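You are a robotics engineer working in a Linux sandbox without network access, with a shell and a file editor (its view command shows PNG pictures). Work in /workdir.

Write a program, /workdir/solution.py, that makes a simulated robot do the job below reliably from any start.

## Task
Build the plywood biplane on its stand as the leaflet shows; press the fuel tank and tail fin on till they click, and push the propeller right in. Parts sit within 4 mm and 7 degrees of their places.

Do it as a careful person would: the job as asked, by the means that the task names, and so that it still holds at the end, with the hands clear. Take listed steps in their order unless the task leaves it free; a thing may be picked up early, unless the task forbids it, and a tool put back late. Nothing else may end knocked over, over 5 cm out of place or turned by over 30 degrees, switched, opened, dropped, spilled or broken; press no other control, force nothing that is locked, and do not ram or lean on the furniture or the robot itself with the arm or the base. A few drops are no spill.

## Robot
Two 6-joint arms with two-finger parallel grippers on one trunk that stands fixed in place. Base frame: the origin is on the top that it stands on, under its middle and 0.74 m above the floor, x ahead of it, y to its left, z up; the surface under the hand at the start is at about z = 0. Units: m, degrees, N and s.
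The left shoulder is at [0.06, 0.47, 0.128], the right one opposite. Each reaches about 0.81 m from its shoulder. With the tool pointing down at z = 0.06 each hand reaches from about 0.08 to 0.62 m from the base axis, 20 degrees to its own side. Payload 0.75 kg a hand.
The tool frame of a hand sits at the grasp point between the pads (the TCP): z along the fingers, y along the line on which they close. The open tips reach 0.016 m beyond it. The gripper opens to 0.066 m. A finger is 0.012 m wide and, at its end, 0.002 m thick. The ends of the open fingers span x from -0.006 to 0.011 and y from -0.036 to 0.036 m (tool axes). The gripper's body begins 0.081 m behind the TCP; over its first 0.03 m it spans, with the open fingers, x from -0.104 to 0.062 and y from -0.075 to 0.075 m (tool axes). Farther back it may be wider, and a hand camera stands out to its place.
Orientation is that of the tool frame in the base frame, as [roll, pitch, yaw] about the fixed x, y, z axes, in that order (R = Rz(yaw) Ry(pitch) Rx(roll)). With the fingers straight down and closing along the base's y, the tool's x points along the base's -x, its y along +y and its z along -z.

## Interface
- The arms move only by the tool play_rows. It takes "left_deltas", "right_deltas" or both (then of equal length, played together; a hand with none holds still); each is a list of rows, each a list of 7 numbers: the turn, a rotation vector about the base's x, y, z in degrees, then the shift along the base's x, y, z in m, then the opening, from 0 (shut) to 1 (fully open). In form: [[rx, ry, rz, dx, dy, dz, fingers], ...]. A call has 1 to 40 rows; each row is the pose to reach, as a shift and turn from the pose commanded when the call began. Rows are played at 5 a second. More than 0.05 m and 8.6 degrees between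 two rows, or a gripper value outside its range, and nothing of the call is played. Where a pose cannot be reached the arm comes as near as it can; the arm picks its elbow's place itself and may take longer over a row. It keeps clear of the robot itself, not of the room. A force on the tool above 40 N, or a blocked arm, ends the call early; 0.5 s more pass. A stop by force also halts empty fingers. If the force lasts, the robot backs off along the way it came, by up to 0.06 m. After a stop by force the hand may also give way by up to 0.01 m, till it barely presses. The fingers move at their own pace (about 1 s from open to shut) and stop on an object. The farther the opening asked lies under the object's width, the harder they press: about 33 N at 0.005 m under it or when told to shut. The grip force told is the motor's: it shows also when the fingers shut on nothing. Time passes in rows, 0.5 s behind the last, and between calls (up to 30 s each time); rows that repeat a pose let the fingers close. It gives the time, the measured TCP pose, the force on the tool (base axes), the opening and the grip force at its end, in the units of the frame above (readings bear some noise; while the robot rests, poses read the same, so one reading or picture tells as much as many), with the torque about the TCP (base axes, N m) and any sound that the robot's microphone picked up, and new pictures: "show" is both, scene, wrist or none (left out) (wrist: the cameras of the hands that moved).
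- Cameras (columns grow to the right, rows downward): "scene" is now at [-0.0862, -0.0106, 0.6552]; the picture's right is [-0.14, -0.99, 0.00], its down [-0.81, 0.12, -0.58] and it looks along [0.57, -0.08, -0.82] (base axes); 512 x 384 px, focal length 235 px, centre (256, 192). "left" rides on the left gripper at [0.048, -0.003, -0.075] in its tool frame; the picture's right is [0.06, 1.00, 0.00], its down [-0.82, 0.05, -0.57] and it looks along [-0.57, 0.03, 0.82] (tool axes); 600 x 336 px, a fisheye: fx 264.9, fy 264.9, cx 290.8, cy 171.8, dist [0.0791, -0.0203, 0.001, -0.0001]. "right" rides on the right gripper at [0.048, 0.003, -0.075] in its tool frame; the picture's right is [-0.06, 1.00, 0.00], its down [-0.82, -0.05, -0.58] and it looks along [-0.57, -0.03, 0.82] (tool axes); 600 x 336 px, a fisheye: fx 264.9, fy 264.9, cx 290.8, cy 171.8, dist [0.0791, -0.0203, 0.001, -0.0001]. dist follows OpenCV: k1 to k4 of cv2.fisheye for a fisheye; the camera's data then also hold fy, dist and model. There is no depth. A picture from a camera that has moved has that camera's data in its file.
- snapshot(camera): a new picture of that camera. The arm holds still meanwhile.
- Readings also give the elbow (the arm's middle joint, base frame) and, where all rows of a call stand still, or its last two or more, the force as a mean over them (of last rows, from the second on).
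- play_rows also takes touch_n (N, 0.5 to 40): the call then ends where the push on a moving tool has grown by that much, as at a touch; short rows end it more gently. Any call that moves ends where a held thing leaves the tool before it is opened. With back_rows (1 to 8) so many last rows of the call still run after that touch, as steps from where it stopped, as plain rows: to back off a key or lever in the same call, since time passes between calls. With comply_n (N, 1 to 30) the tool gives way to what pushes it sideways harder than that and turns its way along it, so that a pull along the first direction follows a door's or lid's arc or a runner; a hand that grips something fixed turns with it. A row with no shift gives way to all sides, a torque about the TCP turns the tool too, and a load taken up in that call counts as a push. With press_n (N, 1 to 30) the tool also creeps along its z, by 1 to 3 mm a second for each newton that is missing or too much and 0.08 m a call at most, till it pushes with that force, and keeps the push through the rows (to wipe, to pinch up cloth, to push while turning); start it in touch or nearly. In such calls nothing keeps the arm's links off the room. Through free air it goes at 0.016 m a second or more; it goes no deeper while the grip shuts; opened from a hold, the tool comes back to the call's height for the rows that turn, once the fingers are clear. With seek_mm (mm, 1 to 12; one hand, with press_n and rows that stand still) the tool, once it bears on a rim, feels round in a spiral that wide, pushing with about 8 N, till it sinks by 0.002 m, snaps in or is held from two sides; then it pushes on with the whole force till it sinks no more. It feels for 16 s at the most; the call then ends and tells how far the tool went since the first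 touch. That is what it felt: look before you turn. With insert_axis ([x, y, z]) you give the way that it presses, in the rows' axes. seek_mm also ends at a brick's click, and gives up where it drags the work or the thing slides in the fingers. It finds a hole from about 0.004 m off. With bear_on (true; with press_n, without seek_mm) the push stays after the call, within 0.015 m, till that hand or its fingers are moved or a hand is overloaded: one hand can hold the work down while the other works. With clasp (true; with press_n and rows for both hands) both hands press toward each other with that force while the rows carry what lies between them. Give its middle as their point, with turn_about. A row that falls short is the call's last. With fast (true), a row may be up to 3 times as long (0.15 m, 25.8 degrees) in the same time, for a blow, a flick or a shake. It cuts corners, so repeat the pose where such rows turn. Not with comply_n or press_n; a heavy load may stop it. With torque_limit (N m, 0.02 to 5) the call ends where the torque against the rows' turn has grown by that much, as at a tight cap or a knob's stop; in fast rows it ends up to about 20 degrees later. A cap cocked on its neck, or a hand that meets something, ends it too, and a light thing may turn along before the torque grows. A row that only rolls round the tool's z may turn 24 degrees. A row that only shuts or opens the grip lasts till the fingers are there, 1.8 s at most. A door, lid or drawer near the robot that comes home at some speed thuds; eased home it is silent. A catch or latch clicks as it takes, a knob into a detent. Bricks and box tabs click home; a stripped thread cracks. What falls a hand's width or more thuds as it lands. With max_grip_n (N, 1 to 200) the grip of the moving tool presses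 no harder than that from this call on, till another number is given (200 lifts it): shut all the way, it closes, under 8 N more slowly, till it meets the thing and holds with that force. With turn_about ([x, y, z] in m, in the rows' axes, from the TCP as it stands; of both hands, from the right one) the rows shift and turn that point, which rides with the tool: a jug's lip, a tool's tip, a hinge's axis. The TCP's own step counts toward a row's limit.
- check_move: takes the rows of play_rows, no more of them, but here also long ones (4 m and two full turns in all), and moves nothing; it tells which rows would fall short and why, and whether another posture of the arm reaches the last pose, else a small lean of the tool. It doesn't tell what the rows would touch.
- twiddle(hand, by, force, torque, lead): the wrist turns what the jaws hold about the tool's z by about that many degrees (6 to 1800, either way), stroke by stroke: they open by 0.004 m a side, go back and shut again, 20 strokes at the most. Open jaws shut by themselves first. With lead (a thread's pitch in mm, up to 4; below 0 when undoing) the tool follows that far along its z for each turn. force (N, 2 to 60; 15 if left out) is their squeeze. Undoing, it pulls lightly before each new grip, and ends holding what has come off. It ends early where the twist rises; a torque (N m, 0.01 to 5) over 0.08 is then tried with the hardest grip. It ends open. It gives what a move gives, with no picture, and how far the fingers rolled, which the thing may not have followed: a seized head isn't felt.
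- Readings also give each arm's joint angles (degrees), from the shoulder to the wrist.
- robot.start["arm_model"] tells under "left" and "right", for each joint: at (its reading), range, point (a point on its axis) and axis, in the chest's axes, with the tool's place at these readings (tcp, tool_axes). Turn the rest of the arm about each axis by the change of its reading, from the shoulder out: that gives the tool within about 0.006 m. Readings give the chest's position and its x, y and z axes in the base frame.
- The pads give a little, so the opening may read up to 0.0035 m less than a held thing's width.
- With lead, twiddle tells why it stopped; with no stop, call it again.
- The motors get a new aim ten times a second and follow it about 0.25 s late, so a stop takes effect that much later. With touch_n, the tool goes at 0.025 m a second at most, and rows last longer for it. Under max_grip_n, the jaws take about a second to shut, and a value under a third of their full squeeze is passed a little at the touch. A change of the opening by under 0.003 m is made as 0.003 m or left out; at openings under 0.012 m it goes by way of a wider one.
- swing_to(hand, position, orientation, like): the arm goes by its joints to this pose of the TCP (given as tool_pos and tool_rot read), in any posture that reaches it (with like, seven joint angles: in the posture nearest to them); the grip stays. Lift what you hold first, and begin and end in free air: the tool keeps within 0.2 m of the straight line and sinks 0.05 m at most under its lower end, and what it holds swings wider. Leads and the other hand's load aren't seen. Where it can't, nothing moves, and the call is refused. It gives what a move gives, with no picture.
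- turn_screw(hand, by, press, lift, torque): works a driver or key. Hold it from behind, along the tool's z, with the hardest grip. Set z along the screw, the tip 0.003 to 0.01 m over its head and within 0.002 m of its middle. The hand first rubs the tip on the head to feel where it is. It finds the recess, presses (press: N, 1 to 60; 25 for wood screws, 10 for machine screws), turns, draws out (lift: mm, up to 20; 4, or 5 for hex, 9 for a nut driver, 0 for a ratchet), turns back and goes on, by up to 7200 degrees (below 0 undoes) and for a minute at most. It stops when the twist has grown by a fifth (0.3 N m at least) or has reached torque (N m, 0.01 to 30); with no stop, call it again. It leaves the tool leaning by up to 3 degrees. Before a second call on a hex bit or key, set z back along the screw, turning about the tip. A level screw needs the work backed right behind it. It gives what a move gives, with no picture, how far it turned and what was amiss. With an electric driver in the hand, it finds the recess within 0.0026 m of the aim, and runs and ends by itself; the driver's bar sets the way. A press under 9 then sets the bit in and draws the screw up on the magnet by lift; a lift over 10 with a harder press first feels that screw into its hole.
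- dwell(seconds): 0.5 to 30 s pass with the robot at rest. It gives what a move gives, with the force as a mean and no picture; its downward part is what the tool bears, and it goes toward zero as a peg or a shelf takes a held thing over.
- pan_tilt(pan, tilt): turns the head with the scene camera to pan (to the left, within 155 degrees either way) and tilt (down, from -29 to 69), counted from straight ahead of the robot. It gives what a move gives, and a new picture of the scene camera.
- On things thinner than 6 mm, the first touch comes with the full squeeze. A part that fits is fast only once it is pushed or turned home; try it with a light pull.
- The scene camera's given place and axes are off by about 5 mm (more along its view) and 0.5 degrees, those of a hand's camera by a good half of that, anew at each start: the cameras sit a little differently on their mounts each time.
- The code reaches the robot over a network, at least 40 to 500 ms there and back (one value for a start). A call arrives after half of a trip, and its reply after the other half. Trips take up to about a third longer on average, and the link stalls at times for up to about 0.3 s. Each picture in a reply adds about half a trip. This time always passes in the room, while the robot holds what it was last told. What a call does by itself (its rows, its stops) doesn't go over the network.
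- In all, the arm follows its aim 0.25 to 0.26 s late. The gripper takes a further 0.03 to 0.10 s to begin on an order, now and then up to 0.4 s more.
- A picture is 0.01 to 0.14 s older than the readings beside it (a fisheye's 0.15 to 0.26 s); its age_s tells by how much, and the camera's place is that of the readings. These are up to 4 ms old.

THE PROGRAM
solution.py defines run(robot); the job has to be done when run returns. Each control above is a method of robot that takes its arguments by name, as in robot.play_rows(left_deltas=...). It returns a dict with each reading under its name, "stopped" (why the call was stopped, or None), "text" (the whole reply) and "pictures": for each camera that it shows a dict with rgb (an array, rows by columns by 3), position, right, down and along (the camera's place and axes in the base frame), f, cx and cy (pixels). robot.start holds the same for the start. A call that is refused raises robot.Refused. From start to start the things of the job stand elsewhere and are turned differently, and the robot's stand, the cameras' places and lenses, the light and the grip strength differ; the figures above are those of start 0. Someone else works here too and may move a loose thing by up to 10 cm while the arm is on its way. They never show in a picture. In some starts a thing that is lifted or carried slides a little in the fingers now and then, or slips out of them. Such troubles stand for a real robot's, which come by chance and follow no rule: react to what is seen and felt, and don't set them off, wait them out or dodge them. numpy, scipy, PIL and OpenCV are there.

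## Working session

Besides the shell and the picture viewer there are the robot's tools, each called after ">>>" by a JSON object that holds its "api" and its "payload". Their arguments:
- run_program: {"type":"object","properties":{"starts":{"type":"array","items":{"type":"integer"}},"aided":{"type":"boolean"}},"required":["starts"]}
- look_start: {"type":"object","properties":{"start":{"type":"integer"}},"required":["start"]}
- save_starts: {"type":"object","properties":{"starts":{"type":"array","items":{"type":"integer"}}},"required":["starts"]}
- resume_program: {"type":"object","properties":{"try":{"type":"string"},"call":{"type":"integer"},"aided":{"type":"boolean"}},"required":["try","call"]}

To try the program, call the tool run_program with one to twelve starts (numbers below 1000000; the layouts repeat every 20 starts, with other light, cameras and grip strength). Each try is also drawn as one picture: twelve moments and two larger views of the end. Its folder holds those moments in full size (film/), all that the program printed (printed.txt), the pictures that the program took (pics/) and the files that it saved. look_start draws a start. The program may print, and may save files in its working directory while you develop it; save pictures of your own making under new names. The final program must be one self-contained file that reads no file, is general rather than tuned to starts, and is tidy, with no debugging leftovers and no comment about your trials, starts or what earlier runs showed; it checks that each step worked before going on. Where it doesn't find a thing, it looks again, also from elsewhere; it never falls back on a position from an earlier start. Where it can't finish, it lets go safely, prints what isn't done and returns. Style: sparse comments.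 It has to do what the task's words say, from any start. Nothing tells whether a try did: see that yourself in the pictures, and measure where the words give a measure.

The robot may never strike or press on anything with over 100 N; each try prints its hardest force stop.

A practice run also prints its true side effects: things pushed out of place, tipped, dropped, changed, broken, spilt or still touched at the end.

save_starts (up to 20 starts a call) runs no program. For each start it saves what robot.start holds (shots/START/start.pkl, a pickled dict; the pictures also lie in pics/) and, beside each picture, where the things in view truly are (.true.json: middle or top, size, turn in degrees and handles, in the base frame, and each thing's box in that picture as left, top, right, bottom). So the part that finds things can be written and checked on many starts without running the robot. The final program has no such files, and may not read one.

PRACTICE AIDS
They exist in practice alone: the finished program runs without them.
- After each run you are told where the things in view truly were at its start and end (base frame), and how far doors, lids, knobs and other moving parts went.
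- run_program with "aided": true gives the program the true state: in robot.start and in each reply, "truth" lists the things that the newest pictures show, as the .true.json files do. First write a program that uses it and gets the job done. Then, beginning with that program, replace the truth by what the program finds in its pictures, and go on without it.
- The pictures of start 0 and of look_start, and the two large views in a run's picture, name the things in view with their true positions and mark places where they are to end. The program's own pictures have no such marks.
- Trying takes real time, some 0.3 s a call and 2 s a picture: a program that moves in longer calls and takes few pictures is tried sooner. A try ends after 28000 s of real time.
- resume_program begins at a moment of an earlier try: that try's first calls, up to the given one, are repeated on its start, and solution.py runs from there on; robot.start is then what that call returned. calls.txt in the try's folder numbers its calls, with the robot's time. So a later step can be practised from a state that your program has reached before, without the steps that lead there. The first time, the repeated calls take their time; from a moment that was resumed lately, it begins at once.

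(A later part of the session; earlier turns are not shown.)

View /workdir/tmp/o.png

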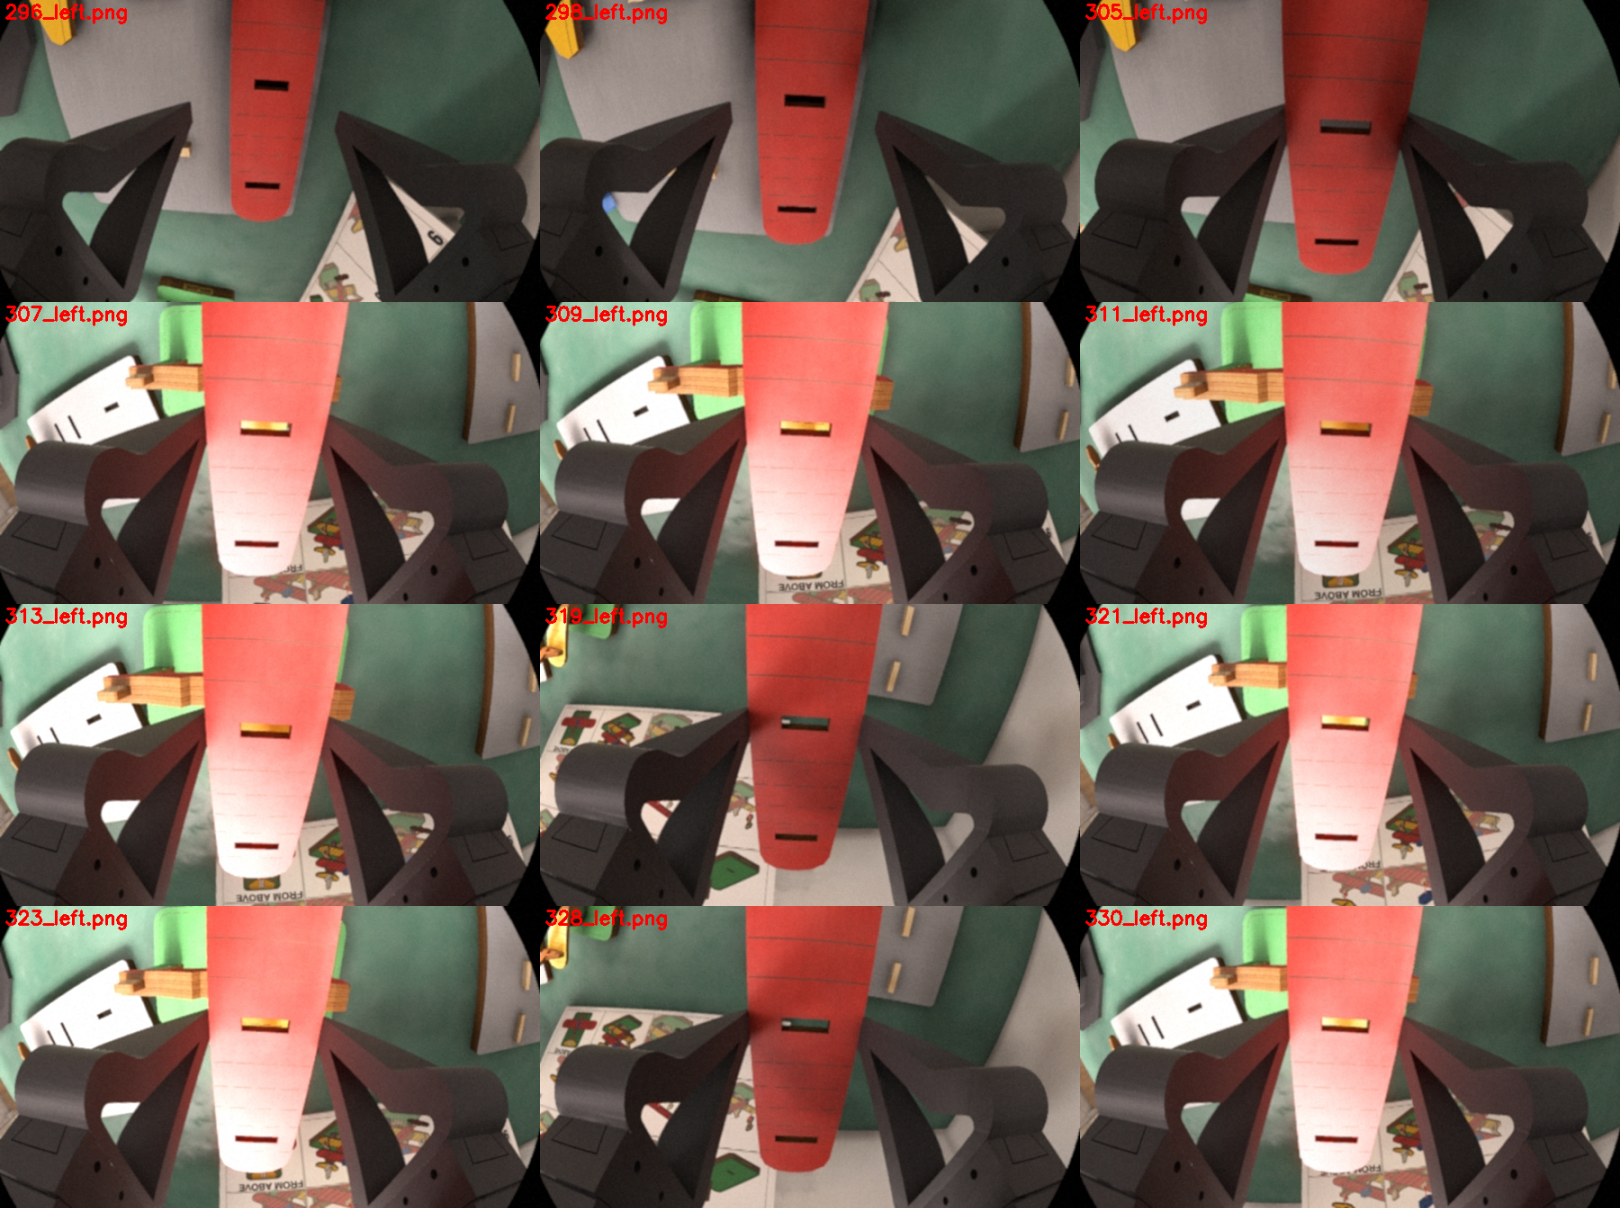

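```bash
cd /workdir; cat src/d_world.py
```

```text
from c_parts import *
# ---------------------------------------------------------------- pictures

def tones(rgb):
    v = np.log(rgb + 8.)
    return np.stack([v[..., 0] - v[..., 1], v[..., 2] - v[..., 1], v.mean(-1)], -1)


LEVELS = tones(np.stack(np.meshgrid(*[((np.arange(40) + .5) / 2.5) ** 2] * 3, indexing='ij'), -1).reshape(-1, 3)).astype(np.float32)


def colour_table(mat):
    """How unlike each colour is to each material, in a light that gives the mat this colour.

    A second table also allows for warm shade and strong glare.
    """
    def unlike(shades):
        cost = np.inf
        for t in tones(np.minimum(shades, 255)).astype(np.float32):
            chroma = .045 + .085 * np.hypot(t[0], t[1]) + 2 * np.exp(-t[2])
            bleached = 7 * max(1 - abs(t[0] / tones(mat)[0]) / .7, 0) * (not strict)
            cost = np.minimum(cost, (LEVELS - t) ** 2 @ np.float32([chroma ** -2, chroma ** -2, .16 ** -2]) + bleached)
        return cost / 2

    strict, odd = [], []
    for colour, darkest, brightest in COLOURS.values():
        shades = np.outer(np.geomspace(darkest, brightest, 9), np.array(colour) * mat / COLOURS['mat'][0])
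        sheen = np.maximum(shades.max(1, keepdims=True) - 230, 0) * .45 + shades.mean(1, keepdims=True) * .1
        odd.append(unlike(np.vstack([shades[:-1] * [.7, .6, .42], shades[-2] + np.outer((60, 95, 130), (.9, 1, 1.2))])) + 1.5)
        strict.append(unlike(np.vstack([shades, shades + sheen])))
    return np.transpose(strict), np.minimum(strict, odd).T


class Picture:
    def __init__(self, data, camera):
        self.camera, self.lens = camera, data.get('dist')
        self.f, self.c = data['f'], np.array([data['cx'], data['cy']]) - .5
        self.image = cv2.GaussianBlur(np.asarray(data['rgb'], np.float32), (0, 0), .7)
        self.size = np.array(self.image.shape[1::-1])
        some = self.image[::3, ::3].reshape(-1, 3)
        tone, centre = tones(some), tones(camera.mat)
        for width in (.15, .09, .07):
            mat = (norm(tone[:, :2] - centre[:2], axis=1) < width) & (tone[:, 0] < -.08) & (tone[:, 2] > 4)
            centre = np.median(tone[mat], 0) if mat.any() else centre
        # A small patch of mat may lie in shadow, and says little about the light.
        trust, mat = min(4 * mat.mean(), 1), np.percentile(some[mat], 60, axis=0) if mat.sum() > 800 else camera.mat
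        camera.level = camera.level or mat[1]
        mat = mat * (camera.level / mat[1]) ** (1 - trust)
        if camera.table is None or abs(np.log(mat / camera.mat)).max() > .12:
            camera.mat, camera.table = mat, colour_table(mat)
        self.table, self.lenient = camera.table

    def bend(self, a):
        return a * np.polyval([*self.lens[::-1], 1], a * a)

    def project(self, p):
        if self.lens is None:
            return p[..., :2] / np.maximum(p[..., 2:], 1e-3) * self.f + self.c
        r = np.hypot(p[..., 0], p[..., 1]) + 1e-12
        return p[..., :2] * (self.f * self.bend(np.minimum(np.arctan2(r, p[..., 2]), 1.7)) / r)[..., None] + self.c

    def rays(self, uv):
        v = (uv - self.c) / self.f
        r, angles = norm(v, axis=-1) + 1e-12, np.linspace(0, 1.7, 400)
        a = np.arctan(r) if self.lens is None else np.interp(r, self.bend(angles), angles)
        return np.concatenate([v * (np.sin(a) / r)[..., None], np.cos(a)[..., None]], -1)

    def within(self, uv, rim=4):
        inside = ((uv > rim) & (uv < self.size - 1 - rim)).all(-1)
        return inside if self.lens is None else inside & (norm(uv - self.c, axis=-1) < 285)

    def sample(self, uv):
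        flat = uv.reshape(len(uv), -1, 2).astype(np.float32)
        return cv2.remap(self.image, flat[..., 0], flat[..., 1], cv2.INTER_LINEAR, borderMode=cv2.BORDER_REPLICATE).reshape(*uv.shape[:-1], 3)

    @staticmethod
    def index(rgb):
        return (np.sqrt(rgb) * 2.5).astype(int) @ [1600, 40, 1]


class Outline:
    """Points on the edges of a thing that the camera should see, and the edges that the picture has near them."""

    def __init__(self, picture, view, own, others, centre, spacing=4.):
        bodies, eye, rows = own + others, view[:3, 3], []
        for i, (s, T) in enumerate(own):
            v = (eye - T[:3, 3]) @ T[:3, :3] - s.p
            first, second = (v * s.n1).sum(1) > 0, (v * s.n2).sum(1) > 0
            k = np.flatnonzero((first != second) | (first & s.crease))
            M = inv(view) @ T
            p = apply(M, s.p[k])
            uv, depth = picture.project(p), norm(p, axis=1)
            t = (picture.project(p + 1e-4 * s.t[k] @ M[:3, :3].T) - uv) * 1e4
            scale = norm(t, axis=1) + 1e-9
            run = np.floor(np.cumsum(scale * s.gap[k]) / spacing)
            m = picture.within(uv) & (p[:, 2] > .005) & (np.diff(run, prepend=0) > 0) & (scale * depth > .25 * picture.f)
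            rows.append((p[m], uv[m], (t / scale[:, None])[m], depth[m], s.line[k[m]] + 1000 * i))
        p, uv, t, depth, line = (np.concatenate(c) for c in zip(*rows))
        n = t[:, ::-1] * [1, -1]
        probes = picture.rays(uv[:, None] + n[:, None] * np.array([-2.6, -.15, .15, 2.6])[:, None]).reshape(-1, 3)
        far, body, material, normal = (a.reshape(len(p), 4, *a.shape[1:]) for a in cast(bodies, eye, probes @ view[:3, :3].T))
        mine = (body >= 0) & (body < len(own))

        def alike(a, b):
            return (material[:, a] == material[:, b]) & ((normal[:, a] * normal[:, b]).sum(1) > .75)

        m = (far[:, 1:3].min(1) > depth - .8 * MM) & mine[:, 1:3].any(1) & ~alike(1, 2) & ~alike(0, 3)
        m &= ~((material == DARK) & ~mine & (far < depth[:, None])).any(1)
        self.picture, self.count = picture, m.sum()
        self.uv, self.n, self.t, self.depth, self.line = uv[m], n[m], t[m], depth[m], line[m]
        self.material, self.up, self.mine = material[m][:, ::3], normal[m][:, ::3, 2], mine[m][:, ::3]
        self.clean = (alike(0, 1) & alike(2, 3))[m]
        self.plain = (self.material[:, 0] != self.material[:, 1]) | (abs(self.up[:, 0] - self.up[:, 1]) > .5)
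        slope = np.stack([((picture.project(p[m] + 1e-5 * a) - self.uv) * self.n).sum(1) * 1e5 for a in view[:3, :3]], 1)
        self.slope = np.c_[slope, np.cross(apply(view, p[m]) - centre, slope)]

    def search(self, reach):
        s = np.arange(-reach - 2.5, reach + 2.6, .5)
        uv = self.uv[:, None, None] + self.n[:, None, None] * s[:, None, None] + self.t[:, None, None] * np.array([-1.2, 0, 1.2])[:, None]
        rgb = self.picture.sample(uv).mean(2)
        step = rgb[:, 6:-2] - rgb[:, 2:-6]
        size = norm(step, axis=2)
        contrast = size / np.sqrt(rgb[:, 4:-4].mean(2) + 20)
        index, floor = Picture.index(rgb), np.where(self.mine, .1, .4)
        worth = contrast ** 2 / (contrast ** 2 + 1.)
        for side, cut in enumerate((slice(0, -8), slice(8, None))):
            unlike = self.picture.lenient[index[:, cut], self.material[:, side, None]]
            worth = worth * (floor[:, side, None] + (1 - floor[:, side, None]) / (1 + (unlike / 4) ** 2))
        light = np.log(np.array([np.mean(c[0]) for c in COLOURS.values()])[self.material] * (.55 + .45 * np.maximum(self.up, 0))) @ [-1, 1]
        worth = np.where(step.sum(2) * light[:, None] < -.4 * abs(step.sum(2)), worth * .3, worth)
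        a, b, c = size[:, :-2], size[:, 1:-1], size[:, 2:]
        worth = np.where((b >= a) & (b > c), worth[:, 1:-1], 0)
        place = s[5:-5] + .25 * np.clip((a - c) / np.minimum(a - 2 * b + c, -1e-6), -1, 1)
        best = np.argsort(-worth, axis=1)[:, :2 + int(reach / 6)]
        self.worth, self.place = np.take_along_axis(worth, best, 1), np.take_along_axis(place, best, 1)
        crowd = np.bincount(self.line)[self.line]
        self.weight = np.where(self.clean, 1, .2) / (.3 ** 2 + crowd * (.15 ** 2 + (.07 * MM * self.picture.f / self.depth) ** 2))
        self.vote = np.where(self.clean, 1, .4) * np.where(self.plain, 1, .3)

    def pull(self, motions, radius):
        """For each trial motion and point: how well it finds an edge, and where."""
        w = self.worth * np.exp(-.5 * ((self.place - (motions @ self.slope.T)[..., None]) / radius) ** 2)
        return w.sum(-1), (w * self.place).sum(-1) / (w.sum(-1) + 1e-9)

    def equations(self, motions, radius):
        found, place = self.pull(motions, radius)
        w = found / (found + .15) * (self.weight if radius < 1.5 else self.vote * min(1, 60 / self.count) / radius ** 2)
        weighted = w[:, None] * self.slope.T
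        return weighted @ self.slope, (weighted @ place[..., None])[..., 0]

    def support(self, motions, radius=1.):
        found = self.pull(motions, radius)[0]
        return np.minimum(found / .5, 1) @ self.vote / self.vote.sum()


class Fit:
    """The pose near the expected one at which a thing's edges lie best on the picture's."""

    def __init__(self, picture, own, others, centre, cov):
        view, stiff = picture.camera.pose(), np.linalg.inv(cov)
        noise = np.random.default_rng(0).normal(size=(150, 6)) @ np.linalg.cholesky(cov).T
        self.motion, self.support, self.score, self.count, self.information = np.zeros(6), 0, 0, 0, np.zeros((6, 6))
        for narrowing in (1, .3, .08, .02):
            M = nudged(pose(p=centre), self.motion) @ pose(p=-centre)
            edges = Outline(picture, view, [(s, M @ T) for s, T in own], others, centre + self.motion[:3])
            if edges.count < 12:
                self.support = self.score = self.count = 0
                return
            sigma = narrowing * np.sqrt(((edges.slope @ cov) * edges.slope).sum(1).mean())
            edges.search(np.clip(round(3 * sigma), 3, 45))
            trials = np.vstack([np.zeros(6), noise[:int(min(150, 6 * sigma ** 2))] * narrowing * 1.2])
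            for radius in [*np.geomspace(max(sigma / 2.5, 1.6), 1.6, 2 + int(min(sigma / 2, 4))), 1.1, .9]:
                H, b = edges.equations(trials, radius)
                trials = np.linalg.solve(H + stiff, (b - stiff @ self.motion)[..., None])[..., 0]
                total = trials + self.motion
                score = edges.support(trials, radius) - .15 / min(edges.count, 60) * ((total @ stiff) * total).sum(1)
                keep = np.argsort(-score)[:max(4, len(trials) // 2)]
                trials, H, score = trials[keep], H[keep], score[keep]
            self.motion, self.information, self.count = self.motion + trials[0], H[0], edges.count
            self.support, self.score = edges.support(trials[:1])[0], score[0]
            if abs(edges.slope @ trials[0]).max() < 2.5:
                return


# ---------------------------------------------------------------- what is known of the room

class Thing:
    """Something with an uncertain pose on its parent."""

    def __init__(self, world, name, T, cov, parent=None):
        self.world, self.name, self.T, self.parent = world, name, T, parent
        self.shape, self.at = SHAPES.get(name), world.add(self, cov)
        self.fit, self.seen, self.found = None, False, True

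    def pose(self):
        return self.T if self.parent is None else self.parent.pose() @ self.T

    def centre(self):
        return apply(self.pose(), self.shape.mid)

    def bodies(self):
        return [(self.shape, self.pose())] if self.shape and self.known() else []

    def known(self):
        return self.found and (self.parent is None or self.parent.known())

    def on(self, other):
        return self.parent is not None and (self.parent is other or self.parent.on(other))

    def marks(self, camera):
        """The bodies whose edges this camera is to follow."""
        return self.bodies() if self.name != 'leaflet' else []

    def frame(self):
        return about(self.pose()[:3, 3]) @ np.kron(np.eye(2), np.eye(3) if self.parent is None else self.parent.pose()[:3, :3])

    def jacobian(self):
        J = np.zeros((6, len(self.world.cov))) if self.parent is None else self.parent.jacobian()
        J[:, self.at] += self.frame()
        return J

    def correct(self, x):
        self.T = nudged(self.T, x)

    def loosen(self, cov, frame=None):
        """Adds uncertainty that is given in the axes of a frame and about its origin."""
        frame = self.pose() if frame is None else frame
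        A = np.linalg.solve(self.frame(), about(frame[:3, 3]) @ np.kron(np.eye(2), frame[:3, :3]))
        self.world.cov[self.at, self.at] += A @ cov @ A.T

    def doubt(self):
        """How it may have moved unnoticed: a covariance and its frame."""
        if self.parent is None:
            loose = self.shape.radius < .1 or self.name.endswith('wing')
            return spread(np.array([3, 3, 1 if loose else .01]), np.array([2, 2, 4] if loose else [.02, .02, 1.5])), pose(p=self.pose()[:3, 3])
        if self.parent.shape is None:
            return spread(np.array([1.5, .5, 1.5]), np.array([1.5, 4, 1.5])), self.parent.pose() @ pose(p=PAD)
        if self.name == 'propeller' and self.parent.name == 'fuselage':
            return spread(.3 + 1.2 * Y, .3 + 4.7 * Y), self.pose() @ pose(p=self.shape.mid)
        return spread(1.5, 2 + 3 * Y * (self.name == 'propeller')), self.pose()

    def reset(self, T, cov, parent=None):
        self.T, self.parent, P = T, parent, self.world.cov
        P[self.at], P[:, self.at] = 0, 0
        P[self.at, self.at] = cov

    def relax(self, T, cov, keep):
        """Forgets part of what is known of how it lies within its play round T."""
        self.T, P = nudged(T, keep * between(T, self.T)), self.world.cov
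        P[self.at] *= keep
        P[:, self.at] *= keep
        P[self.at, self.at] += (1 - keep ** 2) * cov

    def attach(self, parent, relabel=np.eye(4)):
        T, J, F = self.pose() @ relabel, self.jacobian(), np.eye(len(self.world.cov))
        self.T, self.parent = T if parent is None else inv(parent.pose()) @ T, parent
        F[self.at] = np.linalg.solve(self.frame(), J if parent is None else J - parent.jacobian())
        self.world.cov = F @ self.world.cov @ F.T


class Camera(Thing):
    mat, table, level, proven = np.array(COLOURS['mat'][0], float), None, None, False

    @staticmethod
    def stated(data):
        U, _, V = np.linalg.svd(np.array([data['right'], data['down'], data['along']], float).T)
        return pose(U @ V, data['position'])


class World:
    def __init__(self):
        self.things, self.cov, self.mat = [], np.zeros((0, 0)), np.array([[-.02, -.62], [.67, .56]])

    def add(self, thing, cov):
        n = len(self.cov)
        self.cov = np.pad(self.cov, (0, len(cov)))
        self.cov[n:, n:] = cov
        self.things.append(thing)
        return slice(n, n + len(cov))

    def bodies(self, *without):
        return [b for t in self.things if t not in without for b in t.bodies()]

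    def correct(self, x):
        for thing in self.things:
            thing.correct(x[thing.at])

    def relation(self, thing, other, point):
        """How the errors move one thing against another, about a point."""
        return about(-point) @ (thing.jacobian() - other.jacobian())

    def constrain(self, G, error, cov):
        gain = self.cov @ G.T @ np.linalg.inv(G @ self.cov @ G.T + cov)
        self.correct(gain @ error)
        self.cov = self.cov - gain @ G @ self.cov

    def state(self):
        return self.cov.copy(), [vars(thing).copy() for thing in self.things]

    def restore(self, state):
        self.cov = state[0].copy()
        for thing, values in zip(self.things, state[1]):
            vars(thing).update(values)

    def in_view(self, picture, focus):
        """The things that a picture should show, the surest to be fitted first."""
        camera, queue = picture.camera, []
        for thing in self.things:
            thing.fit, thing.seen = None, False
            own = thing.marks(camera)
            if own:
                p = np.vstack([apply(inv(camera.pose()) @ T, s.skin[::3]) for s, T in own])
                uv = picture.project(p)
                uv = uv[picture.within(uv, -15) & (p[:, 2] > 0)]
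                extent = np.ptp(uv, axis=0).mean() if len(uv) > 4 else 0
                if extent > (8 if thing in focus else 28):
                    queue.append((thing is not camera.parent, thing in focus and thing.shape.radius < .08, -extent, len(queue), thing))
        return [thing for *_, thing in sorted(queue)]

    def observe(self, picture, focus=()):
        """Learns from a picture. A wrong first match misleads all others, so till a camera has had a telling one, each thing has a turn to lead."""
        camera, queue, results = picture.camera, self.in_view(picture, focus), []
        start, own, room = self.state(), [t for t in queue if t is camera.parent], [t for t in queue if t is not camera.parent]
        if camera.proven or not room:
            return self.match(picture, queue, focus)
        for k in range(len(room)):
            self.match(picture, own + room[k:] + room[:k], focus)
            results.append((sum(t.fit.count * (t.fit.support - .4) for t in room if t.seen), self.state()))
            self.restore(start)
        score, best = max(results, key=lambda r: r[0])
        if score > 120 or focus:
            self.restore(best)
        else:
            self.match(picture, own, focus)
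        camera.proven = score > 120

    def match(self, picture, queue, focus):
        """Fits things one by one, and then all together."""
        camera, seen, before, moved = picture.camera, [], self.cov.copy(), np.zeros(len(self.cov))

        def parts(thing):
            own = thing.marks(camera)
            centre = np.mean([apply(T, s.mid) for s, T in own], 0)
            return own, self.bodies(thing), centre, self.relation(thing, camera, centre)

        for thing in queue:
            own, others, centre, G = parts(thing)
            S = G @ self.cov @ G.T + spread(.03, .02)
            fit = Fit(picture, own, others, centre, S)
            for scale, enough in ((1, .93), (9, .65)) if thing in focus else ():
                if fit.support > enough:
                    break
                calm, (cov, frame) = self.cov.copy(), thing.doubt()
                thing.loosen(cov * scale, frame)
                wider = G @ self.cov @ G.T + spread(.03, .02)
                second = Fit(picture, own, others, centre, wider)
                if second.score > max(fit.score + .05, .5) and second.count > .6 * fit.count:
                    fit, S, before = second, wider, before + self.cov - calm
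                else:
                    self.cov = calm
            thing.fit, thing.seen = fit, fit.support > (.45 if thing in focus else .55)
            if thing.seen:
                gain = self.cov @ G.T @ np.linalg.inv(S)
                self.correct(gain @ fit.motion)
                moved += gain @ fit.motion
                self.cov = self.cov - gain @ (S - np.linalg.inv(np.linalg.inv(S) + fit.information / 3)) @ gain.T
                seen.append(thing)
        rows = []
        for thing in seen:
            own, others, centre, G = parts(thing)
            edges = Outline(picture, camera.pose(), own, others, centre, 3.)
            if edges.count > 10:
                edges.search(3)
                rows.append((edges, G))
        x, gain = np.zeros(len(before)), np.eye(len(before))
        for radius in (1.2, 1., .8, .8):
            H, b = np.zeros_like(before), np.zeros_like(x)
            for edges, G in rows:
                Hk, bk = edges.equations((G @ x)[None], radius)
                H, b = H + G.T @ Hk[0] @ G, b + G.T @ bk[0]
            gain = np.linalg.inv(np.eye(len(x)) + before @ H)
            x = gain @ (before @ b - moved)
        self.correct(x)
        self.cov = (gain @ before + before @ gain.T) / 2
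```

```bash
cd /workdir; cat src/f_rig.py; cat tmp/dev_solution.py
```

```text
from e_arm import *
# ---------------------------------------------------------------- moving

WIDEST, FRONT = .066, .65
SAG = np.array([0, -.1, -.15, -.5, -.39, 0]) * DEG
STOPS = np.array([[-174, -103, 3, -174, -125, -174], [174, 69.5, 177, 174, 125.5, 174]]) * DEG
FRICTION = np.array([.3, .6, .5, .25, .25, .35]) * DEG
STIFFNESS = np.array([43, 170, 170, 40, 30, 11])
SIGNS = np.array(np.meshgrid(1, *[[1, -1]] * 5)).reshape(6, -1).T
PARKED = {side: np.array([yaw, -8, 97, 0, 91, yaw]) * DEG for side, yaw in (('left', -28), ('right', 28))}
POLE = Shape(Hull([(x - .4 * z * .3, y, z) for x, y in disc(52, 8, 0) for z in (0, 600)], 'grey'), step=30 * MM)
FOOT = Shape(Prism('z', 0, 22, [disc(108, 8, 0)], 'dark', 'dark', True), Prism('z', 0, 190, [disc(72, 8, 0)], 'dark', 'dark', True), step=30 * MM)
FEET = [(FOOT, pose(p=s * [1, 1, 0])) for s in SHOULDER.values()]
# The robot refuses to take a hand into this zone round either foot.
GUARD = Shape(Prism('z', 0, 108, [disc(116, 16, 0)], 'dark', 'dark', True), step=30 * MM)
FIXTURES, GUARDS = FEET + [(POLE, pose())], [(GUARD, T) for _, T in FEET]


def limbs(side, q):
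    """Centres of balls, 45 mm in radius, along the arm."""
    T, points, _ = chain(side, q)
    u, upper = np.linspace(0, 1, 7)[:, None], rz(q[0]) @ ry(q[1]) @ (UPPER_ARM * Z)
    return np.vstack([points[1] + upper * u[3:], points[2] + (points[3] - points[2]) * u, points[3] + T[:3, 2] * .05])


def reachable(q, slack=0.):
    return bool((q > LOWEST - slack).all() and (q < HIGHEST + slack).all())


class Route:
    """Finds joint angles from where an arm is to a goal that keep clear of everything."""

    OFF = [(0, 0), (.03, 0), (0, .04), (.07, 0), (.04, .06), (.12, 0), (.08, .1), (.19, 0)]

    def __init__(self, rig, arm, goal):
        self.rig, self.arm, self.start, self.goal = rig, arm, arm.q + arm.bias, goal
        self.obstacles, self.load = rig.world.bodies(arm, arm.held), arm.held and (arm.held.shape, arm.held.T)
        self.ends = [(fk(arm.side, q), self.room(q, .02)) for q in (self.start, goal)]
        self.trees = [[self.start]], [[goal]]

    def room(self, q, limit):
        return self.rig.room(self.arm, q, self.obstacles, limit, load=self.load, partner=self.rig.other(self.arm).q)

    def steps(self, nodes, fineness=1):
        path = []
        for a, b in zip(nodes, nodes[1:]):
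            d = between(fk(self.arm.side, a), fk(self.arm.side, b))
            n = int(fineness * max(norm(d[:3]) / .02, abs(b - a).max() / (4 * DEG))) + 1
            path += [a + (b - a) * (k + 1) / n for k in range(n)]
        return path

    def free(self, nodes, margin):
        """Whether a way keeps the margin, or near its ends about as much room as there is there."""
        for fineness in (1, 3):
            for q in np.random.default_rng(0).permutation(self.steps(nodes, fineness)):
                T = fk(self.arm.side, q)
                need = min(margin, *(g - 2 * MM + 6 * margin * max(norm(between(E, T) * [1, 1, 1, .1, .1, .1]) - .025, 0) for E, g in self.ends))
                if self.room(q, need + MM) < need:
                    return False
        return True

    def away(self, q, up, back):
        moved = ik(self.arm.side, shifted(fk(self.arm.side, q) @ pose(p=-back * Z), up * Z))
        return moved if reachable(moved) and abs(moved - q).max() < 50 * DEG else q - np.array([0, 2.2, -.7, 0, 0, 0]) * (up + back)

    def plain(self):
        """Ways that step up or back at both ends; where there is little room, those that don't come last."""
        def cost(pair):
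            return np.sum(pair) + sum(g < .01 and not any(step) for step, (_, g) in zip(pair, self.ends))

        vias = [(cost(pair), pair, []) for pair in itertools.product(self.OFF, self.OFF)]
        vias += [(cost((step, step)) + .5, (step, step), [PARKED[self.arm.side]]) for step in self.OFF]
        for _, (first, last), middle in sorted(vias, key=lambda via: via[0]):
            nodes = [self.away(self.start, *first), *middle, self.away(self.goal, *last)]
            if all(reachable(q, 8 * DEG) for q in nodes):
                yield [self.start, *nodes, self.goal]

    def explored(self, margin, rounds):
        """Grows a tree of free moves from each end till their nearest branches can be linked."""
        rng = self.rig.rng
        for k in range(rounds):
            tree = self.trees[k % 2]
            base = self.away(tree[rng.integers(len(tree))][-1], *rng.uniform(0, .06, 2) * rng.integers(2))
            q = np.clip(base + rng.normal(size=6) * [.3, .3, .4, .4, .4, .7] * rng.uniform(.1, 1), LOWEST, HIGHEST)
            branch = min(tree, key=lambda b: norm(b[-1] - q))
            if self.free([branch[-1], q], margin):
                tree.append(branch + [q])
                out, back = (min(t, key=lambda b: norm(b[-1] - q)) for t in self.trees)
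                if self.free([out[-1], back[-1]], margin):
                    nodes = out + back[::-1]
                    for i in range(len(nodes) - 3, 1, -1):
                        if self.free([nodes[i - 1], nodes[i + 1]], margin):
                            del nodes[i]
                    return nodes

    def path(self):
        """The way in steps: long ones where there is room to spare, else short ones with a halt at each corner."""
        for margin, rounds in ((.025, 100), (.012, 300), (.004, 1500)):
            nodes = next((way for way in self.plain() if self.free(way, margin)), None) or self.explored(margin, rounds)
            if nodes:
                path = self.steps(nodes if margin > .02 else np.repeat(nodes, 2, axis=0))
                return path[:3] + path[3:-4:1 + (margin > .02)] + path[3:][-4:] + path[-1:] * 2
        raise Trouble('no free way for the %s arm' % self.arm.side)


class Rig:
    def __init__(self, robot):
        self.robot, self.world, self.wall, self.clicks, self.boldness = robot, World(), .565, 0, 0
        self.rng = np.random.default_rng(0)
        self.arms = [Arm(self.world, side, robot.start) for side in ('left', 'right')]
        self.stated = Camera.stated(robot.start['pictures']['scene'])
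        self.head = Camera(self.world, 'head', self.stated, spread(5, .5))
        self.head.proven = True
        for arm in self.arms:
            arm.command, arm.adrift, arm.opening, arm.trim = arm.tool, True, WIDEST, np.array([0, -.24, -.06, 0, 0, 0]) * DEG

    def other(self, arm):
        return self.arms[arm is self.arms[0]]

    def call(self, control, **arguments):
        reply = getattr(self.robot, control)(**arguments)
        for arm in self.arms:
            if arm.side + '_tool_pos' in reply:
                arm.read(reply)
        heard = reply['text'].partition('heard')[2].partition('\n')[0]
        self.clicks += heard.count('snap') + heard.count('click') - heard.count('pop')
        return reply

    def snapshot(self, arm):
        return Picture(self.call('snapshot', camera=arm.side)['pictures'][arm.side], arm.camera)

    def look(self, arm, *focus):
        picture = self.snapshot(arm)
        self.world.observe(picture, focus)
        arm.looks += arm.seen
        return picture

    def calibrate(self, arm):
        """Finds how a camera sits on its hand: what changes in the picture as the fingers shut gives their outline."""
        self.anchor(arm)
        before = self.snapshot(arm).image
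        self.fingers(arm, .02)
        picture, centre = self.snapshot(arm), apply(arm.pose(), PAD)
        change = np.log((picture.image + 10) / (before + 10))
        moved = np.clip(norm(change - np.median(change, (0, 1)), axis=2) / .12 - .5, 0, 1)
        moved = cv2.erode(cv2.medianBlur(moved, 5), np.ones((3, 3)))[..., None]
        picture.image = np.float32(moved * COLOURS['dark'][0] + (1 - moved) * arm.camera.mat)
        G = self.world.relation(arm, arm.camera, centre)
        fit = Fit(picture, arm.bodies()[:2], [], centre, G @ self.world.cov @ G.T + spread(.03, .02))
        if fit.support > .55:
            self.world.constrain(G, fit.motion, np.linalg.inv(fit.information / 15 + np.linalg.inv(spread(30, 10))))
        self.fingers(arm, WIDEST)
        self.look(arm)

    def look_round(self, pan, tilt):
        data = self.call('pan_tilt', pan=pan, tilt=tilt)['pictures']['scene']
        self.head.T, self.stated = Camera.stated(data) @ inv(self.stated) @ self.head.T, Camera.stated(data)
        self.head.loosen(spread(1.5, .2))
        picture = Picture(data, self.head)
        self.world.observe(picture)
        return picture

    def aim(self, arm, q, lead=0):
        """The pose to command so that the arm truly comes to rest at the joint angles q."""
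        load = gravity_torques(arm.side, q)
        return fk(arm.side, np.clip(q - arm.error[:6] - arm.error[6:12] * load - arm.error[12:] + SAG * load + arm.trim + lead, *STOPS))

    def anchor(self, arm):
        """The arm's command; if that isn't known exactly, it gets one where it stands."""
        if arm.adrift:
            T = self.aim(arm, arm.q + arm.bias)
            with contextlib.suppress(self.robot.Refused):
                reply = self.call('swing_to', hand=arm.side, position=T[:3, 3].tolist(), like=arm.joints,
                                  orientation=Rotation.from_matrix(T[:3, :3]).as_euler('xyz', degrees=True).tolist())
                arm.command, arm.adrift = arm.tool if reply['stopped'] else T, bool(reply['stopped'])
        return arm.command

    def play(self, arm, poses):
        rows = []
        for A, B in zip([self.anchor(arm), *poses], poses):
            d = between(A, B)
            n = int(max(norm(d[:3]) / .048, norm(d[3:]) / (8.3 * DEG))) + 1
            rows += [nudged(A, d * (k + 1) / n) for k in range(n)]
        for k in range(0, len(rows), 40):
            steps = np.array([between(arm.command, T) for T in rows[k:k + 40]])
            deltas = np.c_[steps[:, 3:] / DEG, steps[:, :3], [arm.opening / WIDEST] * len(steps)].tolist()
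            reply = self.call('play_rows', **{arm.side + '_deltas': deltas}, show='none')
            arm.command = rows[k + len(steps) - 1]
            if reply['stopped'] or any('out of reach' in key for key in reply):
                arm.command, arm.adrift = arm.tool, True
                raise Trouble('a move ended early: %s' % (reply['stopped'] or 'out of reach'))

    def fingers(self, arm, opening):
        arm.opening = min(opening, WIDEST)
        for _ in range(3 * (abs(arm.width - arm.opening) > 1.5 * MM)):
            width = arm.width
            self.play(arm, [self.anchor(arm)] * 3)
            if abs(arm.width - arm.opening) < 1.5 * MM or abs(arm.width - width) < .3 * MM:
                break

    def follow(self, arm, poses, point=PAD, pushes=None, tail=6):
        """Leads the tool through true poses, with a point of it pushing with the given forces.

        Moving joints are led by their friction, and the others are shaken by as much so that they don't stick.
        """
        last, rows, n = arm.q + arm.bias, [], len(poses) + tail
        for k in range(n):
            i = min(k, len(poses) - 1)
            q = ik(arm.side, poses[i])
            T, points, axes = chain(arm.side, q)
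            J = np.cross(axes, apply(T, point) - points)
            if k == 0:
                signs = SIGNS[norm((SIGNS * FRICTION) @ J, axis=1).argmin()]
            moving, last = np.clip((q - last) / (.5 * FRICTION), -1, 1), q
            shake = 1.2 * signs * (-1) ** (k // 2) * min(1, (n - 1 - k) / max(tail / 2, 1))
            strain = 0 if pushes is None else J @ pushes[i] / STIFFNESS
            rows.append(self.aim(arm, q, strain + FRICTION * (.7 * moving + (1 - abs(moving)) * shake)))
        self.play(arm, rows)

    def glide(self, arm, T, speed=.025, tail=2):
        start, d = arm.pose(), between(arm.pose(), T)
        n = int(max(norm(d[:3]), norm(d[3:]) * .1) / speed * 5) + 1
        self.follow(arm, [nudged(start, d * (k + 1) / n) for k in range(n)], tail=tail)

    def settle(self, arm, T, tolerance, point=PAD, tries=3):
        """Comes to rest with a point of the tool within the tolerance, if it can."""
        for _ in range(tries):
            self.glide(arm, T, tail=10)
            arm.trim = np.clip(arm.trim + .2 * (ik(arm.side, T) - arm.q - arm.bias), -.6 * DEG, .6 * DEG)
            if norm(apply(arm.pose(), point) - apply(T, point)) < tolerance:
                break

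    def room(self, arm, q, obstacles, limit, width=None, load=None, partner=None):
        """The least gap, up to the limit, between an arm with its load and all else."""
        T, balls, width = fk(arm.side, q), limbs(arm.side, q), arm.width if width is None else width
        own = hand(T, width) + ([(load[0], T @ load[1])] if load else [])
        corners = np.vstack([apply(B, s.corners) for s, B in own])
        far = np.maximum(corners.max(0), balls.max(0) + .045)
        limit = min(limit, corners[:, 2].min(), balls[:, 2].min() - .045, 4 * (self.wall - far[1]), FRONT - far[0])
        if partner is not None:
            its = limbs(self.other(arm).side, partner)
            limit = min(limit, norm(balls[:, None] - its, axis=2).min() - .09, norm(corners[:, None] - its, axis=2).min() - .045)
        for shape, B in obstacles:
            if shape.hi[2] > .1 or shape is PALM:
                limit = min(limit, shape.nearest(apply(inv(B), balls), limit + .045) - .045)
        if min(norm(corners - B[:3, 3] - .05 * Z, axis=1).min() for _, B in GUARDS) < .2:
            limit = gap(hand(self.aim(arm, q), width), GUARDS, limit - self.boldness) + self.boldness
        return gap(own, obstacles + FIXTURES, limit)

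    def travel(self, arm, T):
        self.play(arm, [self.aim(arm, q) for q in Route(self, arm, ik(arm.side, T)).path()])

    def park(self, arm):
        if abs(arm.q + arm.bias - PARKED[arm.side]).max() > 6 * DEG:
            self.travel(arm, fk(arm.side, PARKED[arm.side]))
import sys; sys.path[:0]=['/workdir/tmp']
from devjob import *
def run(robot):
    main(begin(robot))
```

```bash
cd /workdir; cp tmp/dev_solution.py solution.py; cat tmp/t91.py; cat tmp/devjob.py | head -120; sed -n 1,30p src/c_parts.py | cut -c1-200; grep -n "COLOURS" -A8 src/b_geo.py | head -30
```

```text
import sys,os,glob; sys.path[:0]=['/workdir/src','/workdir/tmp']
from i_job import *
import i_job, d_world
from rec import *
np.set_printoptions(precision=1,suppress=True,linewidth=200)
A=Job.askew
import inspect as I
for run in sys.argv[1:]:
    R=Replay(run); R.n,job=pickle.load(open('/workdir/runs/%s/state_9.pkl'%run,'rb')); job.rig.robot=R
    for t in job.world.things: t.shape=SHAPES.get(t.name,t.shape)
    out=[]
    def askew(s):
        if I.stack()[1].function=='true_up':
            G=s.world.relation(s.fin,s.stand,s.fin.centre()); d=s.stand.pose()[:3,0]
            out.append('%.1f(%.2f)'%(s.offset(s.fin)[0]*1e3,1e3*np.sqrt(d@(G@s.world.cov@G.T)[:3,:3]@d)))
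        return A(s)
    Job.askew=askew
    try: job.build()
    except BaseException as e: out.append(repr(e)[:40])
    print(run,out,'final %.1f'%(job.offset(job.fin)[0]*1e3),flush=True)
import sys,os,traceback,time,pickle; sys.path[:0]=['/workdir/src','/workdir/tmp']
from dev import *
import i_job
from i_job import *
from rec import *
LOG=open('log.txt','w',buffering=1); os.makedirs('ov',exist_ok=True)
ST={'n0':0,'rec':None,'cpu':0}
def say(*a):
    r=ST['rec']; print('%d'%(ST['n0']+r.n),'%.0f'%getattr(r,'last',r.start).get('t',0),*a,file=LOG)
def wrap(cls,name,after=None,before=None):
    f=getattr(cls,name)
    def g(*a,**k):
        if before: before(*a,**k)
        r=f(*a,**k)
        if after: after(r,*a,**k)
        return r
    setattr(cls,name,g)
def overlay(pic,rig,focus):
    t=time.process_time(); n=ST['n0']+ST['rec'].n
    im=draw(pic,rig.world,1.5,things=[t for t in rig.world.things if t.fit is not None or t in focus])
    cv2.putText(im,str(n),(200,20),0,.6,(0,255,255),2); cv2.imwrite('ov/%d.jpg'%n,im); ST['cpu']+=time.process_time()-t
    say('  look',' '.join('%s%s:%.2f/%d'%('*'*(t in focus),t.name[:5],t.fit.support,t.fit.count) for t in rig.world.things if t.fit is not None and (t.fit.count or t in focus)))
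wrap(Rig,'look',lambda r,rig,arm,*focus:overlay(r,rig,focus))
wrap(Rig,'look_round',lambda r,rig,*a:overlay(r,rig,()))
def called(r,rig,control,**k):
    e=extra(r) if control!='snapshot' else ''
    if r.get('stopped') or 'heard' in e or 'reach' in e or 'click' in e: say('  !!',control,e[:300])
wrap(Rig,'call',called)
wrap(Finder,'identify',lambda r,s,t,*a,**k:say(' identify',t.name,r,(t.centre()*1e3).round(0),t.pose()[2,:3].round(2),'z',t.pose()[:3,2].round(1)))
wrap(Finder,'find_leaflet',lambda r,s,p:say(' leaflet',s.leaflet.found,(s.leaflet.T[:2,3]*1e3).round()))
wrap(Planner,'plan',lambda r,s,*a:say(' plan',s.thing.name,'%.1f'%r[0],'bold'*(s.rig.boldness>0),[(a.side,round(g.width*1e3),(apply(g.T,PAD)*1e3).round().tolist(),g.T[:3,2].round(1).tolist()) for a,g,_ in r[1] or []]))
wrap(Job,'take',lambda r,s,arm,t,g:say(' took',t.name,'w %.1f'%(arm.width*1e3),(between(g.T,inv(t.T))*[1e3,1e3,1e3,57,57,57]).round(1)))
def fl(r,s,*a):
    M=inv(s.job.goal(s.thing)@tilted(s.part,s.corner,s.stage[3]))@s.thing.pose()
    say('   stage',s.stage.round(1),'read',s.read.round(1),'seen',r.round(1),'rot',(rotvec(M[:3,:3])/DEG).round(1),'S',(s.job.stand.pose()[:2,3]*1e3).round(1))
wrap(Fitting,'look',fl,lambda s,*a:setattr(s,'read',s.place()))
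def err(job,t): 
    M=inv(job.stand.pose()@t.place)@t.pose(); return np.r_[(apply(M,t.shape.mid)-t.shape.mid)*1e3,rotvec(M[:3,:3])/DEG].round(1)
def save(job,tag):
    rob=job.rig.robot; job.rig.robot=None; n=ST['n0']+ST['rec'].n
    pickle.dump((n,job),open('state_%s.pkl'%tag,'wb')); job.rig.robot=rob; say('saved',tag,'call',ST['rec'].n)
def begin(robot,state=None):
    ST['rec']=robot=Rec(robot)
    if state is None: return Job(robot)
    ST['n0'],job=pickle.load(open('/workdir/runs/'+state,'rb')); job.rig.robot=robot
    for t in job.world.things: t.shape=SHAPES.get(t.name)
    if 'leaflet' in job.furniture: job.leaflet=job.furniture.pop('leaflet')
    job.__dict__.setdefault('head_poses',HEAD_POSES); job.rig.__dict__.setdefault('rng',np.random.default_rng(0)); job.rig.__dict__.setdefault('clicks',0); job.rig.__dict__.setdefault('boldness',0); job.__dict__.setdefault('tried',[])
    for t in job.parts: t.__dict__.setdefault('clicks',0); t.__dict__.setdefault('stuck',False); t.__dict__.setdefault('sunk',False); t.__dict__.setdefault('sided',True); t.__dict__.setdefault('misses',0)
    _,job.lower_wing,job.fuselage,*job.struts,job.upper_wing,job.tank,_,job.fin,job.propeller=job.parts; job.attempt=0
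    job.propeller.place=PARTS['propeller'].place.copy(); job.rig.wall=max(job.rig.wall,.565)
    for a in job.rig.arms:
        a.adrift=True; a.command=a.tool; a.joints=list(robot.start[a.side+'_joint angles'])
    for t in job.done:
        if t.parent is not job.bearer(t): t.attach(job.bearer(t))
    return job
def auto(robot,*states):
    def far(s):
        job=pickle.load(open('/workdir/runs/'+s,'rb'))[1]; return sum(norm(a.tool[:3,3]-robot.start[a.side+'_tool_pos']) for a in job.rig.arms)
    return begin(robot,min(states,key=far))
def resumed(robot,run,k,n,step=None):
    """State k of a run, replayed up to its call n; then the real robot takes over."""
    R=Replay(run); job=begin(R,'%s/state_%s.pkl'%(run,k)); R.n=ST['n0']; R.C=R.C[:n+1]; F={}
    wrap(Fitting,'__init__',lambda r,s,*a:F.update(f=s))
    cmd={}
    wrap(Rig,'play',lambda r,rig,arm,*a,**k:cmd.update({arm:arm.command}))
    try: (step or (lambda j:j.fit(j.parts[k])))(job)
    except End: pass
    ST['n0']=n; ST['rec']=job.rig.robot=Rec(robot); return job,F.get('f')
def side_view(rig,b,point,azs,dists=(.16,.19,.22),elevs=(10,20,30)):
    obst=rig.world.bodies(b); C=[]
    for az,roll,up,elev,dist in itertools.product(azs,(0,180),(-15,0,15),elevs,dists):
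        d=rz(az*DEG)@ry(elev*DEG)@X; d2=rz(az*DEG)@ry((elev+up)*DEG)@X; right=unit(np.cross(d2,Z)); R=np.c_[right,np.cross(d2,right),d2]@rz(roll*DEG)
        Tt=pose(R,point-d*dist)@inv(b.camera.T); q=ik(b.side,Tt)
        if reachable(q) and rig.room(b,q,obst,.03,partner=rig.other(b).q)>.014: C.append((.2*abs(q[3])+.2*abs(q[5])+abs(up)*.01+elev*.03+dist*20,(az,elev,dist),Tt))
    c=min(C,key=lambda c:c[0]); rig.travel(b,c[2]); return c[1]
def tru(job,names=('lower wing','fuselage','wing strut','upper wing')):
    T=ST['rec'].truth or []
    return ' '.join('%s z%s t%d'%(t['name'][:3],[round(z*1e3) for z in t['foot_top_z']],t['tilt']) for n in names for t in T if t['name']==n)
def errs(job,P): return ' '.join('%s%s'%(p.name[:2],err(job,p)[[0,2,4,5]]) for p in P)
def named(cls,name):
    wrap(cls,name,before=lambda s,*a,**k:say(' >',name,*[getattr(x,'name',x) for x in a]))
for n in('recover','put_down','press','search','look_over','move_aside','drag','reseat'): named(Job,n)
wrap(Job,'centre',before=lambda s,t,a:say(' > centre',t.name,len(a)))
wrap(Fitting,'withdraw',lambda r,s:say(' > withdraw',s.thing.name,'' if r else 'STUCK'))
wrap(Job,'audit',lambda r,s,t:say(' audit' if t in s.done else ' > AUDIT FAILED',t.name,err(s,t)))
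wrap(Finder,'inspect',lambda r,s,t,*a,**k:t is s.stand and len(s.done)==10 and say('  offsets',' '.join('%s%s'%(p.name[:2],(s.offset(p)*1e3).round(1)) for p in s.done[4:])))
wrap(Job,'misfit',lambda r,s,t:ST.update(mis=r))
wrap(Finder,'inspect',lambda r,s,t,*a,**k:t.name in PARTS and t.parent is s.bearer(t) and say('   misfit',t.name,(np.array(s.misfit(t))*[1e3,1e3,57,57]).round(1)))
_T=Trouble.__init__
def _ti(s,*a): Exception.__init__(s,*a); ST['rec'] and say(' TROUBLE',*a)
Trouble.__init__=_ti
wrap(Job,'fit',lambda r,s,t:(say('DONE',t.name,err(s,t),'clicks',s.rig.clicks),save(s,len(s.done))))
def stop(r,s,t):
    if ST['last']<10 and len(s.done)>=ST['last']: raise End
wrap(Job,'fit',stop); ST['last']=10
def main(job,first=0,last=10):
    i_job.print=lambda *a:isinstance(a[0],Trouble) or say(' TROUBLE other',traceback.format_exc()[-700:])
    try:
        if not job.done and not ST['n0']: job.persist(lambda _:job.survey(),job.parts[0],3); ST['S0']=job.stand.pose(); save(job,0)
        ST["last"]=last; job.build()
    except End: pass
    except Exception: say(traceback.format_exc()); print(traceback.format_exc()[-200:])
    job.wind_up()
    say('END',len(job.done),' '.join('%s%s'%(p.name[:2],err(job,p)[:3]) for p in job.done))
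    say('cpu',time.process_time(),ST['cpu']); print('done',len(job.done))
def _sw(s):
    t,j=s.offset(s.fuselage,np.array([(0,68,20),(0,-29,0)])*MM); return 'tail %.1f lift %.1f'%(t[0]*1e3,j[2]*1e3)
wrap(Job,'askew',lambda r,s:r and say(' > askew',_sw(s)))
wrap(Job,'true_up',before=lambda s,t:len(s.done)<10 and say(' > true_up',len(s.done)))
wrap(Fitting,'look',lambda r,s,*a,**k:len(s.job.done)>6 and say('      sway',_sw(s.job)))
wrap(Job,'rake',lambda r,s,t,a,w:r and say(' > raked',(w*1e3).round()))
wrap(Job,'tow',lambda r,s,t,a,w:r and say(' > towed',(w*1e3).round()))
from b_geo import *
# ---------------------------------------------------------------- the kit (mm; x along the span, y to the tail, z up)

def rect(w, h, x=0, y=0):
    return [(x - w / 2, y - h / 2), (x + w / 2, y - h / 2), (x + w / 2, y + h / 2), (x - w / 2, y + h / 2)]


def rounded(w, h, r, y=0, steps=3):
    return [(sx * (w / 2 - r) + r * np.cos(a), y + sy * (h / 2 - r) + r * np.sin(a))
            for k, (sx, sy) in enumerate([(1, 1), (-1, 1), (-1, -1), (1, -1)]) for a in (k + np.arange(steps + 1) / steps) * np.pi / 2]


def disc(r, steps, y):
    return [(r * np.cos(a), y + r * np.sin(a)) for a in np.arange(steps) * 2 * np.pi / steps]


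def mirrored(half):
    return half + [(-x, y) for x, y in half[::-1] if x]


def tab(a, b, top):
    return [(a, top - 1.25), (a + 1.25, top), (b - 1.25, top), (b, top - 1.25)]


def block(x, y, z, material='dark'):
    return Hull([(a, b, c) for a in x for b in y for c in z], material)


def wing(span, chord, corner, colour):
    slots = [rect(SLOT, 20), rect(SLOT, 26, 78), rect(SLOT, 26, -78)]
5:COLOURS = {'mat': ((109, 135, 112), .45, 1.35), 'edge': ((128, 86, 56), .3, 1.6), 'ply': ((208, 182, 138), .33, 1.5),
6-           'grey': ((165, 157, 150), .5, 1.45), 'green': ((112, 175, 104), .35, 1.4), 'yellow': ((212, 159, 48), .55, 1.5),
7-           'red': ((159, 53, 42), .4, 1.5), 'white': ((232, 224, 212), .42, 1.5), 'blue': ((74, 118, 172), .25, 1.5),
8-           'dark': ((66, 61, 58), .15, 1.6), 'brass': ((150, 112, 45), .3, 1.8), 'blade': ((170, 105, 59), .35, 1.8)}
9:MATERIALS = list(COLOURS)
10-MAT, DARK, GREY, WHITE = map(MATERIALS.index, ('mat', 'dark', 'grey', 'white'))
11-
12-
13-class Prism:
14-    """An outline with holes (in mm), drawn out along an axis. Quiet ones only hide and block."""
15-
16-    def __init__(self, axis, lo, hi, rings, cap, side='edge', quiet=False):
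17-        self.order = {'x': [1, 2, 0], 'y': [0, 2, 1], 'z': [0, 1, 2]}[axis]
```

>>> {"api": "run_program", "payload": {"starts": [502]}}

```text
start 502: the program ran to its end; ended at 1103 s after 418 calls; force stops 0; side effects: none; picture: runs/073_start502/film.png
truly, at the start (base frame, m): biplane stand middle [0.299, 0.051, 0.041], turned 159.0 degrees; undercarriage middle [0.118, -0.034, 0.036], turned -122.0 degrees; lower wing middle [0.281, 0.391, 0.028], turned -93.0 degrees; fuselage middle [0.322, -0.239, 0.051], turned -178.0 degrees; wing strut middle [0.225, -0.273, 0.036], turned -88.0 degrees; wing strut middle [0.226, -0.311, 0.036], turned -88.0 degrees; upper wing middle [0.354, 0.388, 0.028], turned -93.0 degrees; tailplane middle [0.213, 0.467, 0.028], turned -93.0 degrees; propeller middle [0.243, -0.347, 0.043], turned 2.0 degrees; fuel tank middle [0.168, 0.298, 0.015], turned -94.0 degrees; tail fin middle [0.166, 0.157, 0.006], turned 32.0 degrees; fuselage parts board middle [0.27, -0.255, 0.025], turned -88.0 degrees; wing parts board middle [0.286, 0.391, 0.013], turned -93.0 degrees; biplane leaflet middle [0.524, 0.098, 0.133], turned -93.0 degrees
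truly, at the end (base frame, m): biplane stand middle [0.298, 0.052, 0.041], turned 159.0 degrees; undercarriage middle [0.307, 0.076, 0.043], turned 160.0 degrees; lower wing middle [0.307, 0.076, 0.063], turned -21.0 degrees; fuselage middle [0.298, 0.049, 0.101], turned 160.0 degrees; wing strut middle [0.235, 0.105, 0.092], turned -21.0 degrees; wing strut middle [0.38, 0.048, 0.092], turned -21.0 degrees; upper wing middle [0.115, 0.22, 0.12], turned -180.0 degrees; tailplane middle [0.213, 0.467, 0.028], turned -93.0 degrees; propeller middle [0.242, -0.347, 0.043], turned 1.0 degrees; fuel tank middle [0.127, 0.332, 0.007], turned -17.0 degrees; tail fin middle [0.166, 0.157, 0.006], turned 32.0 degrees; wing parts board middle [0.286, 0.391, 0.013], turned -93.0 degrees; fuselage parts board middle [0.27, -0.256, 0.025], turned -89.0 degrees; biplane leaflet middle [0.524, 0.098, 0.133], turned -93.0 degrees
elf.fit, thing)
    ~~~~~~~~~~~~^^^^^^^^^^^^^^^^^
  File "/workdir/src/i_job.py", line 699, in persist
    raise Trouble('giving up on the %s' % thing.name)
a_kin.Trouble: giving up on the upper wing

done 5
```

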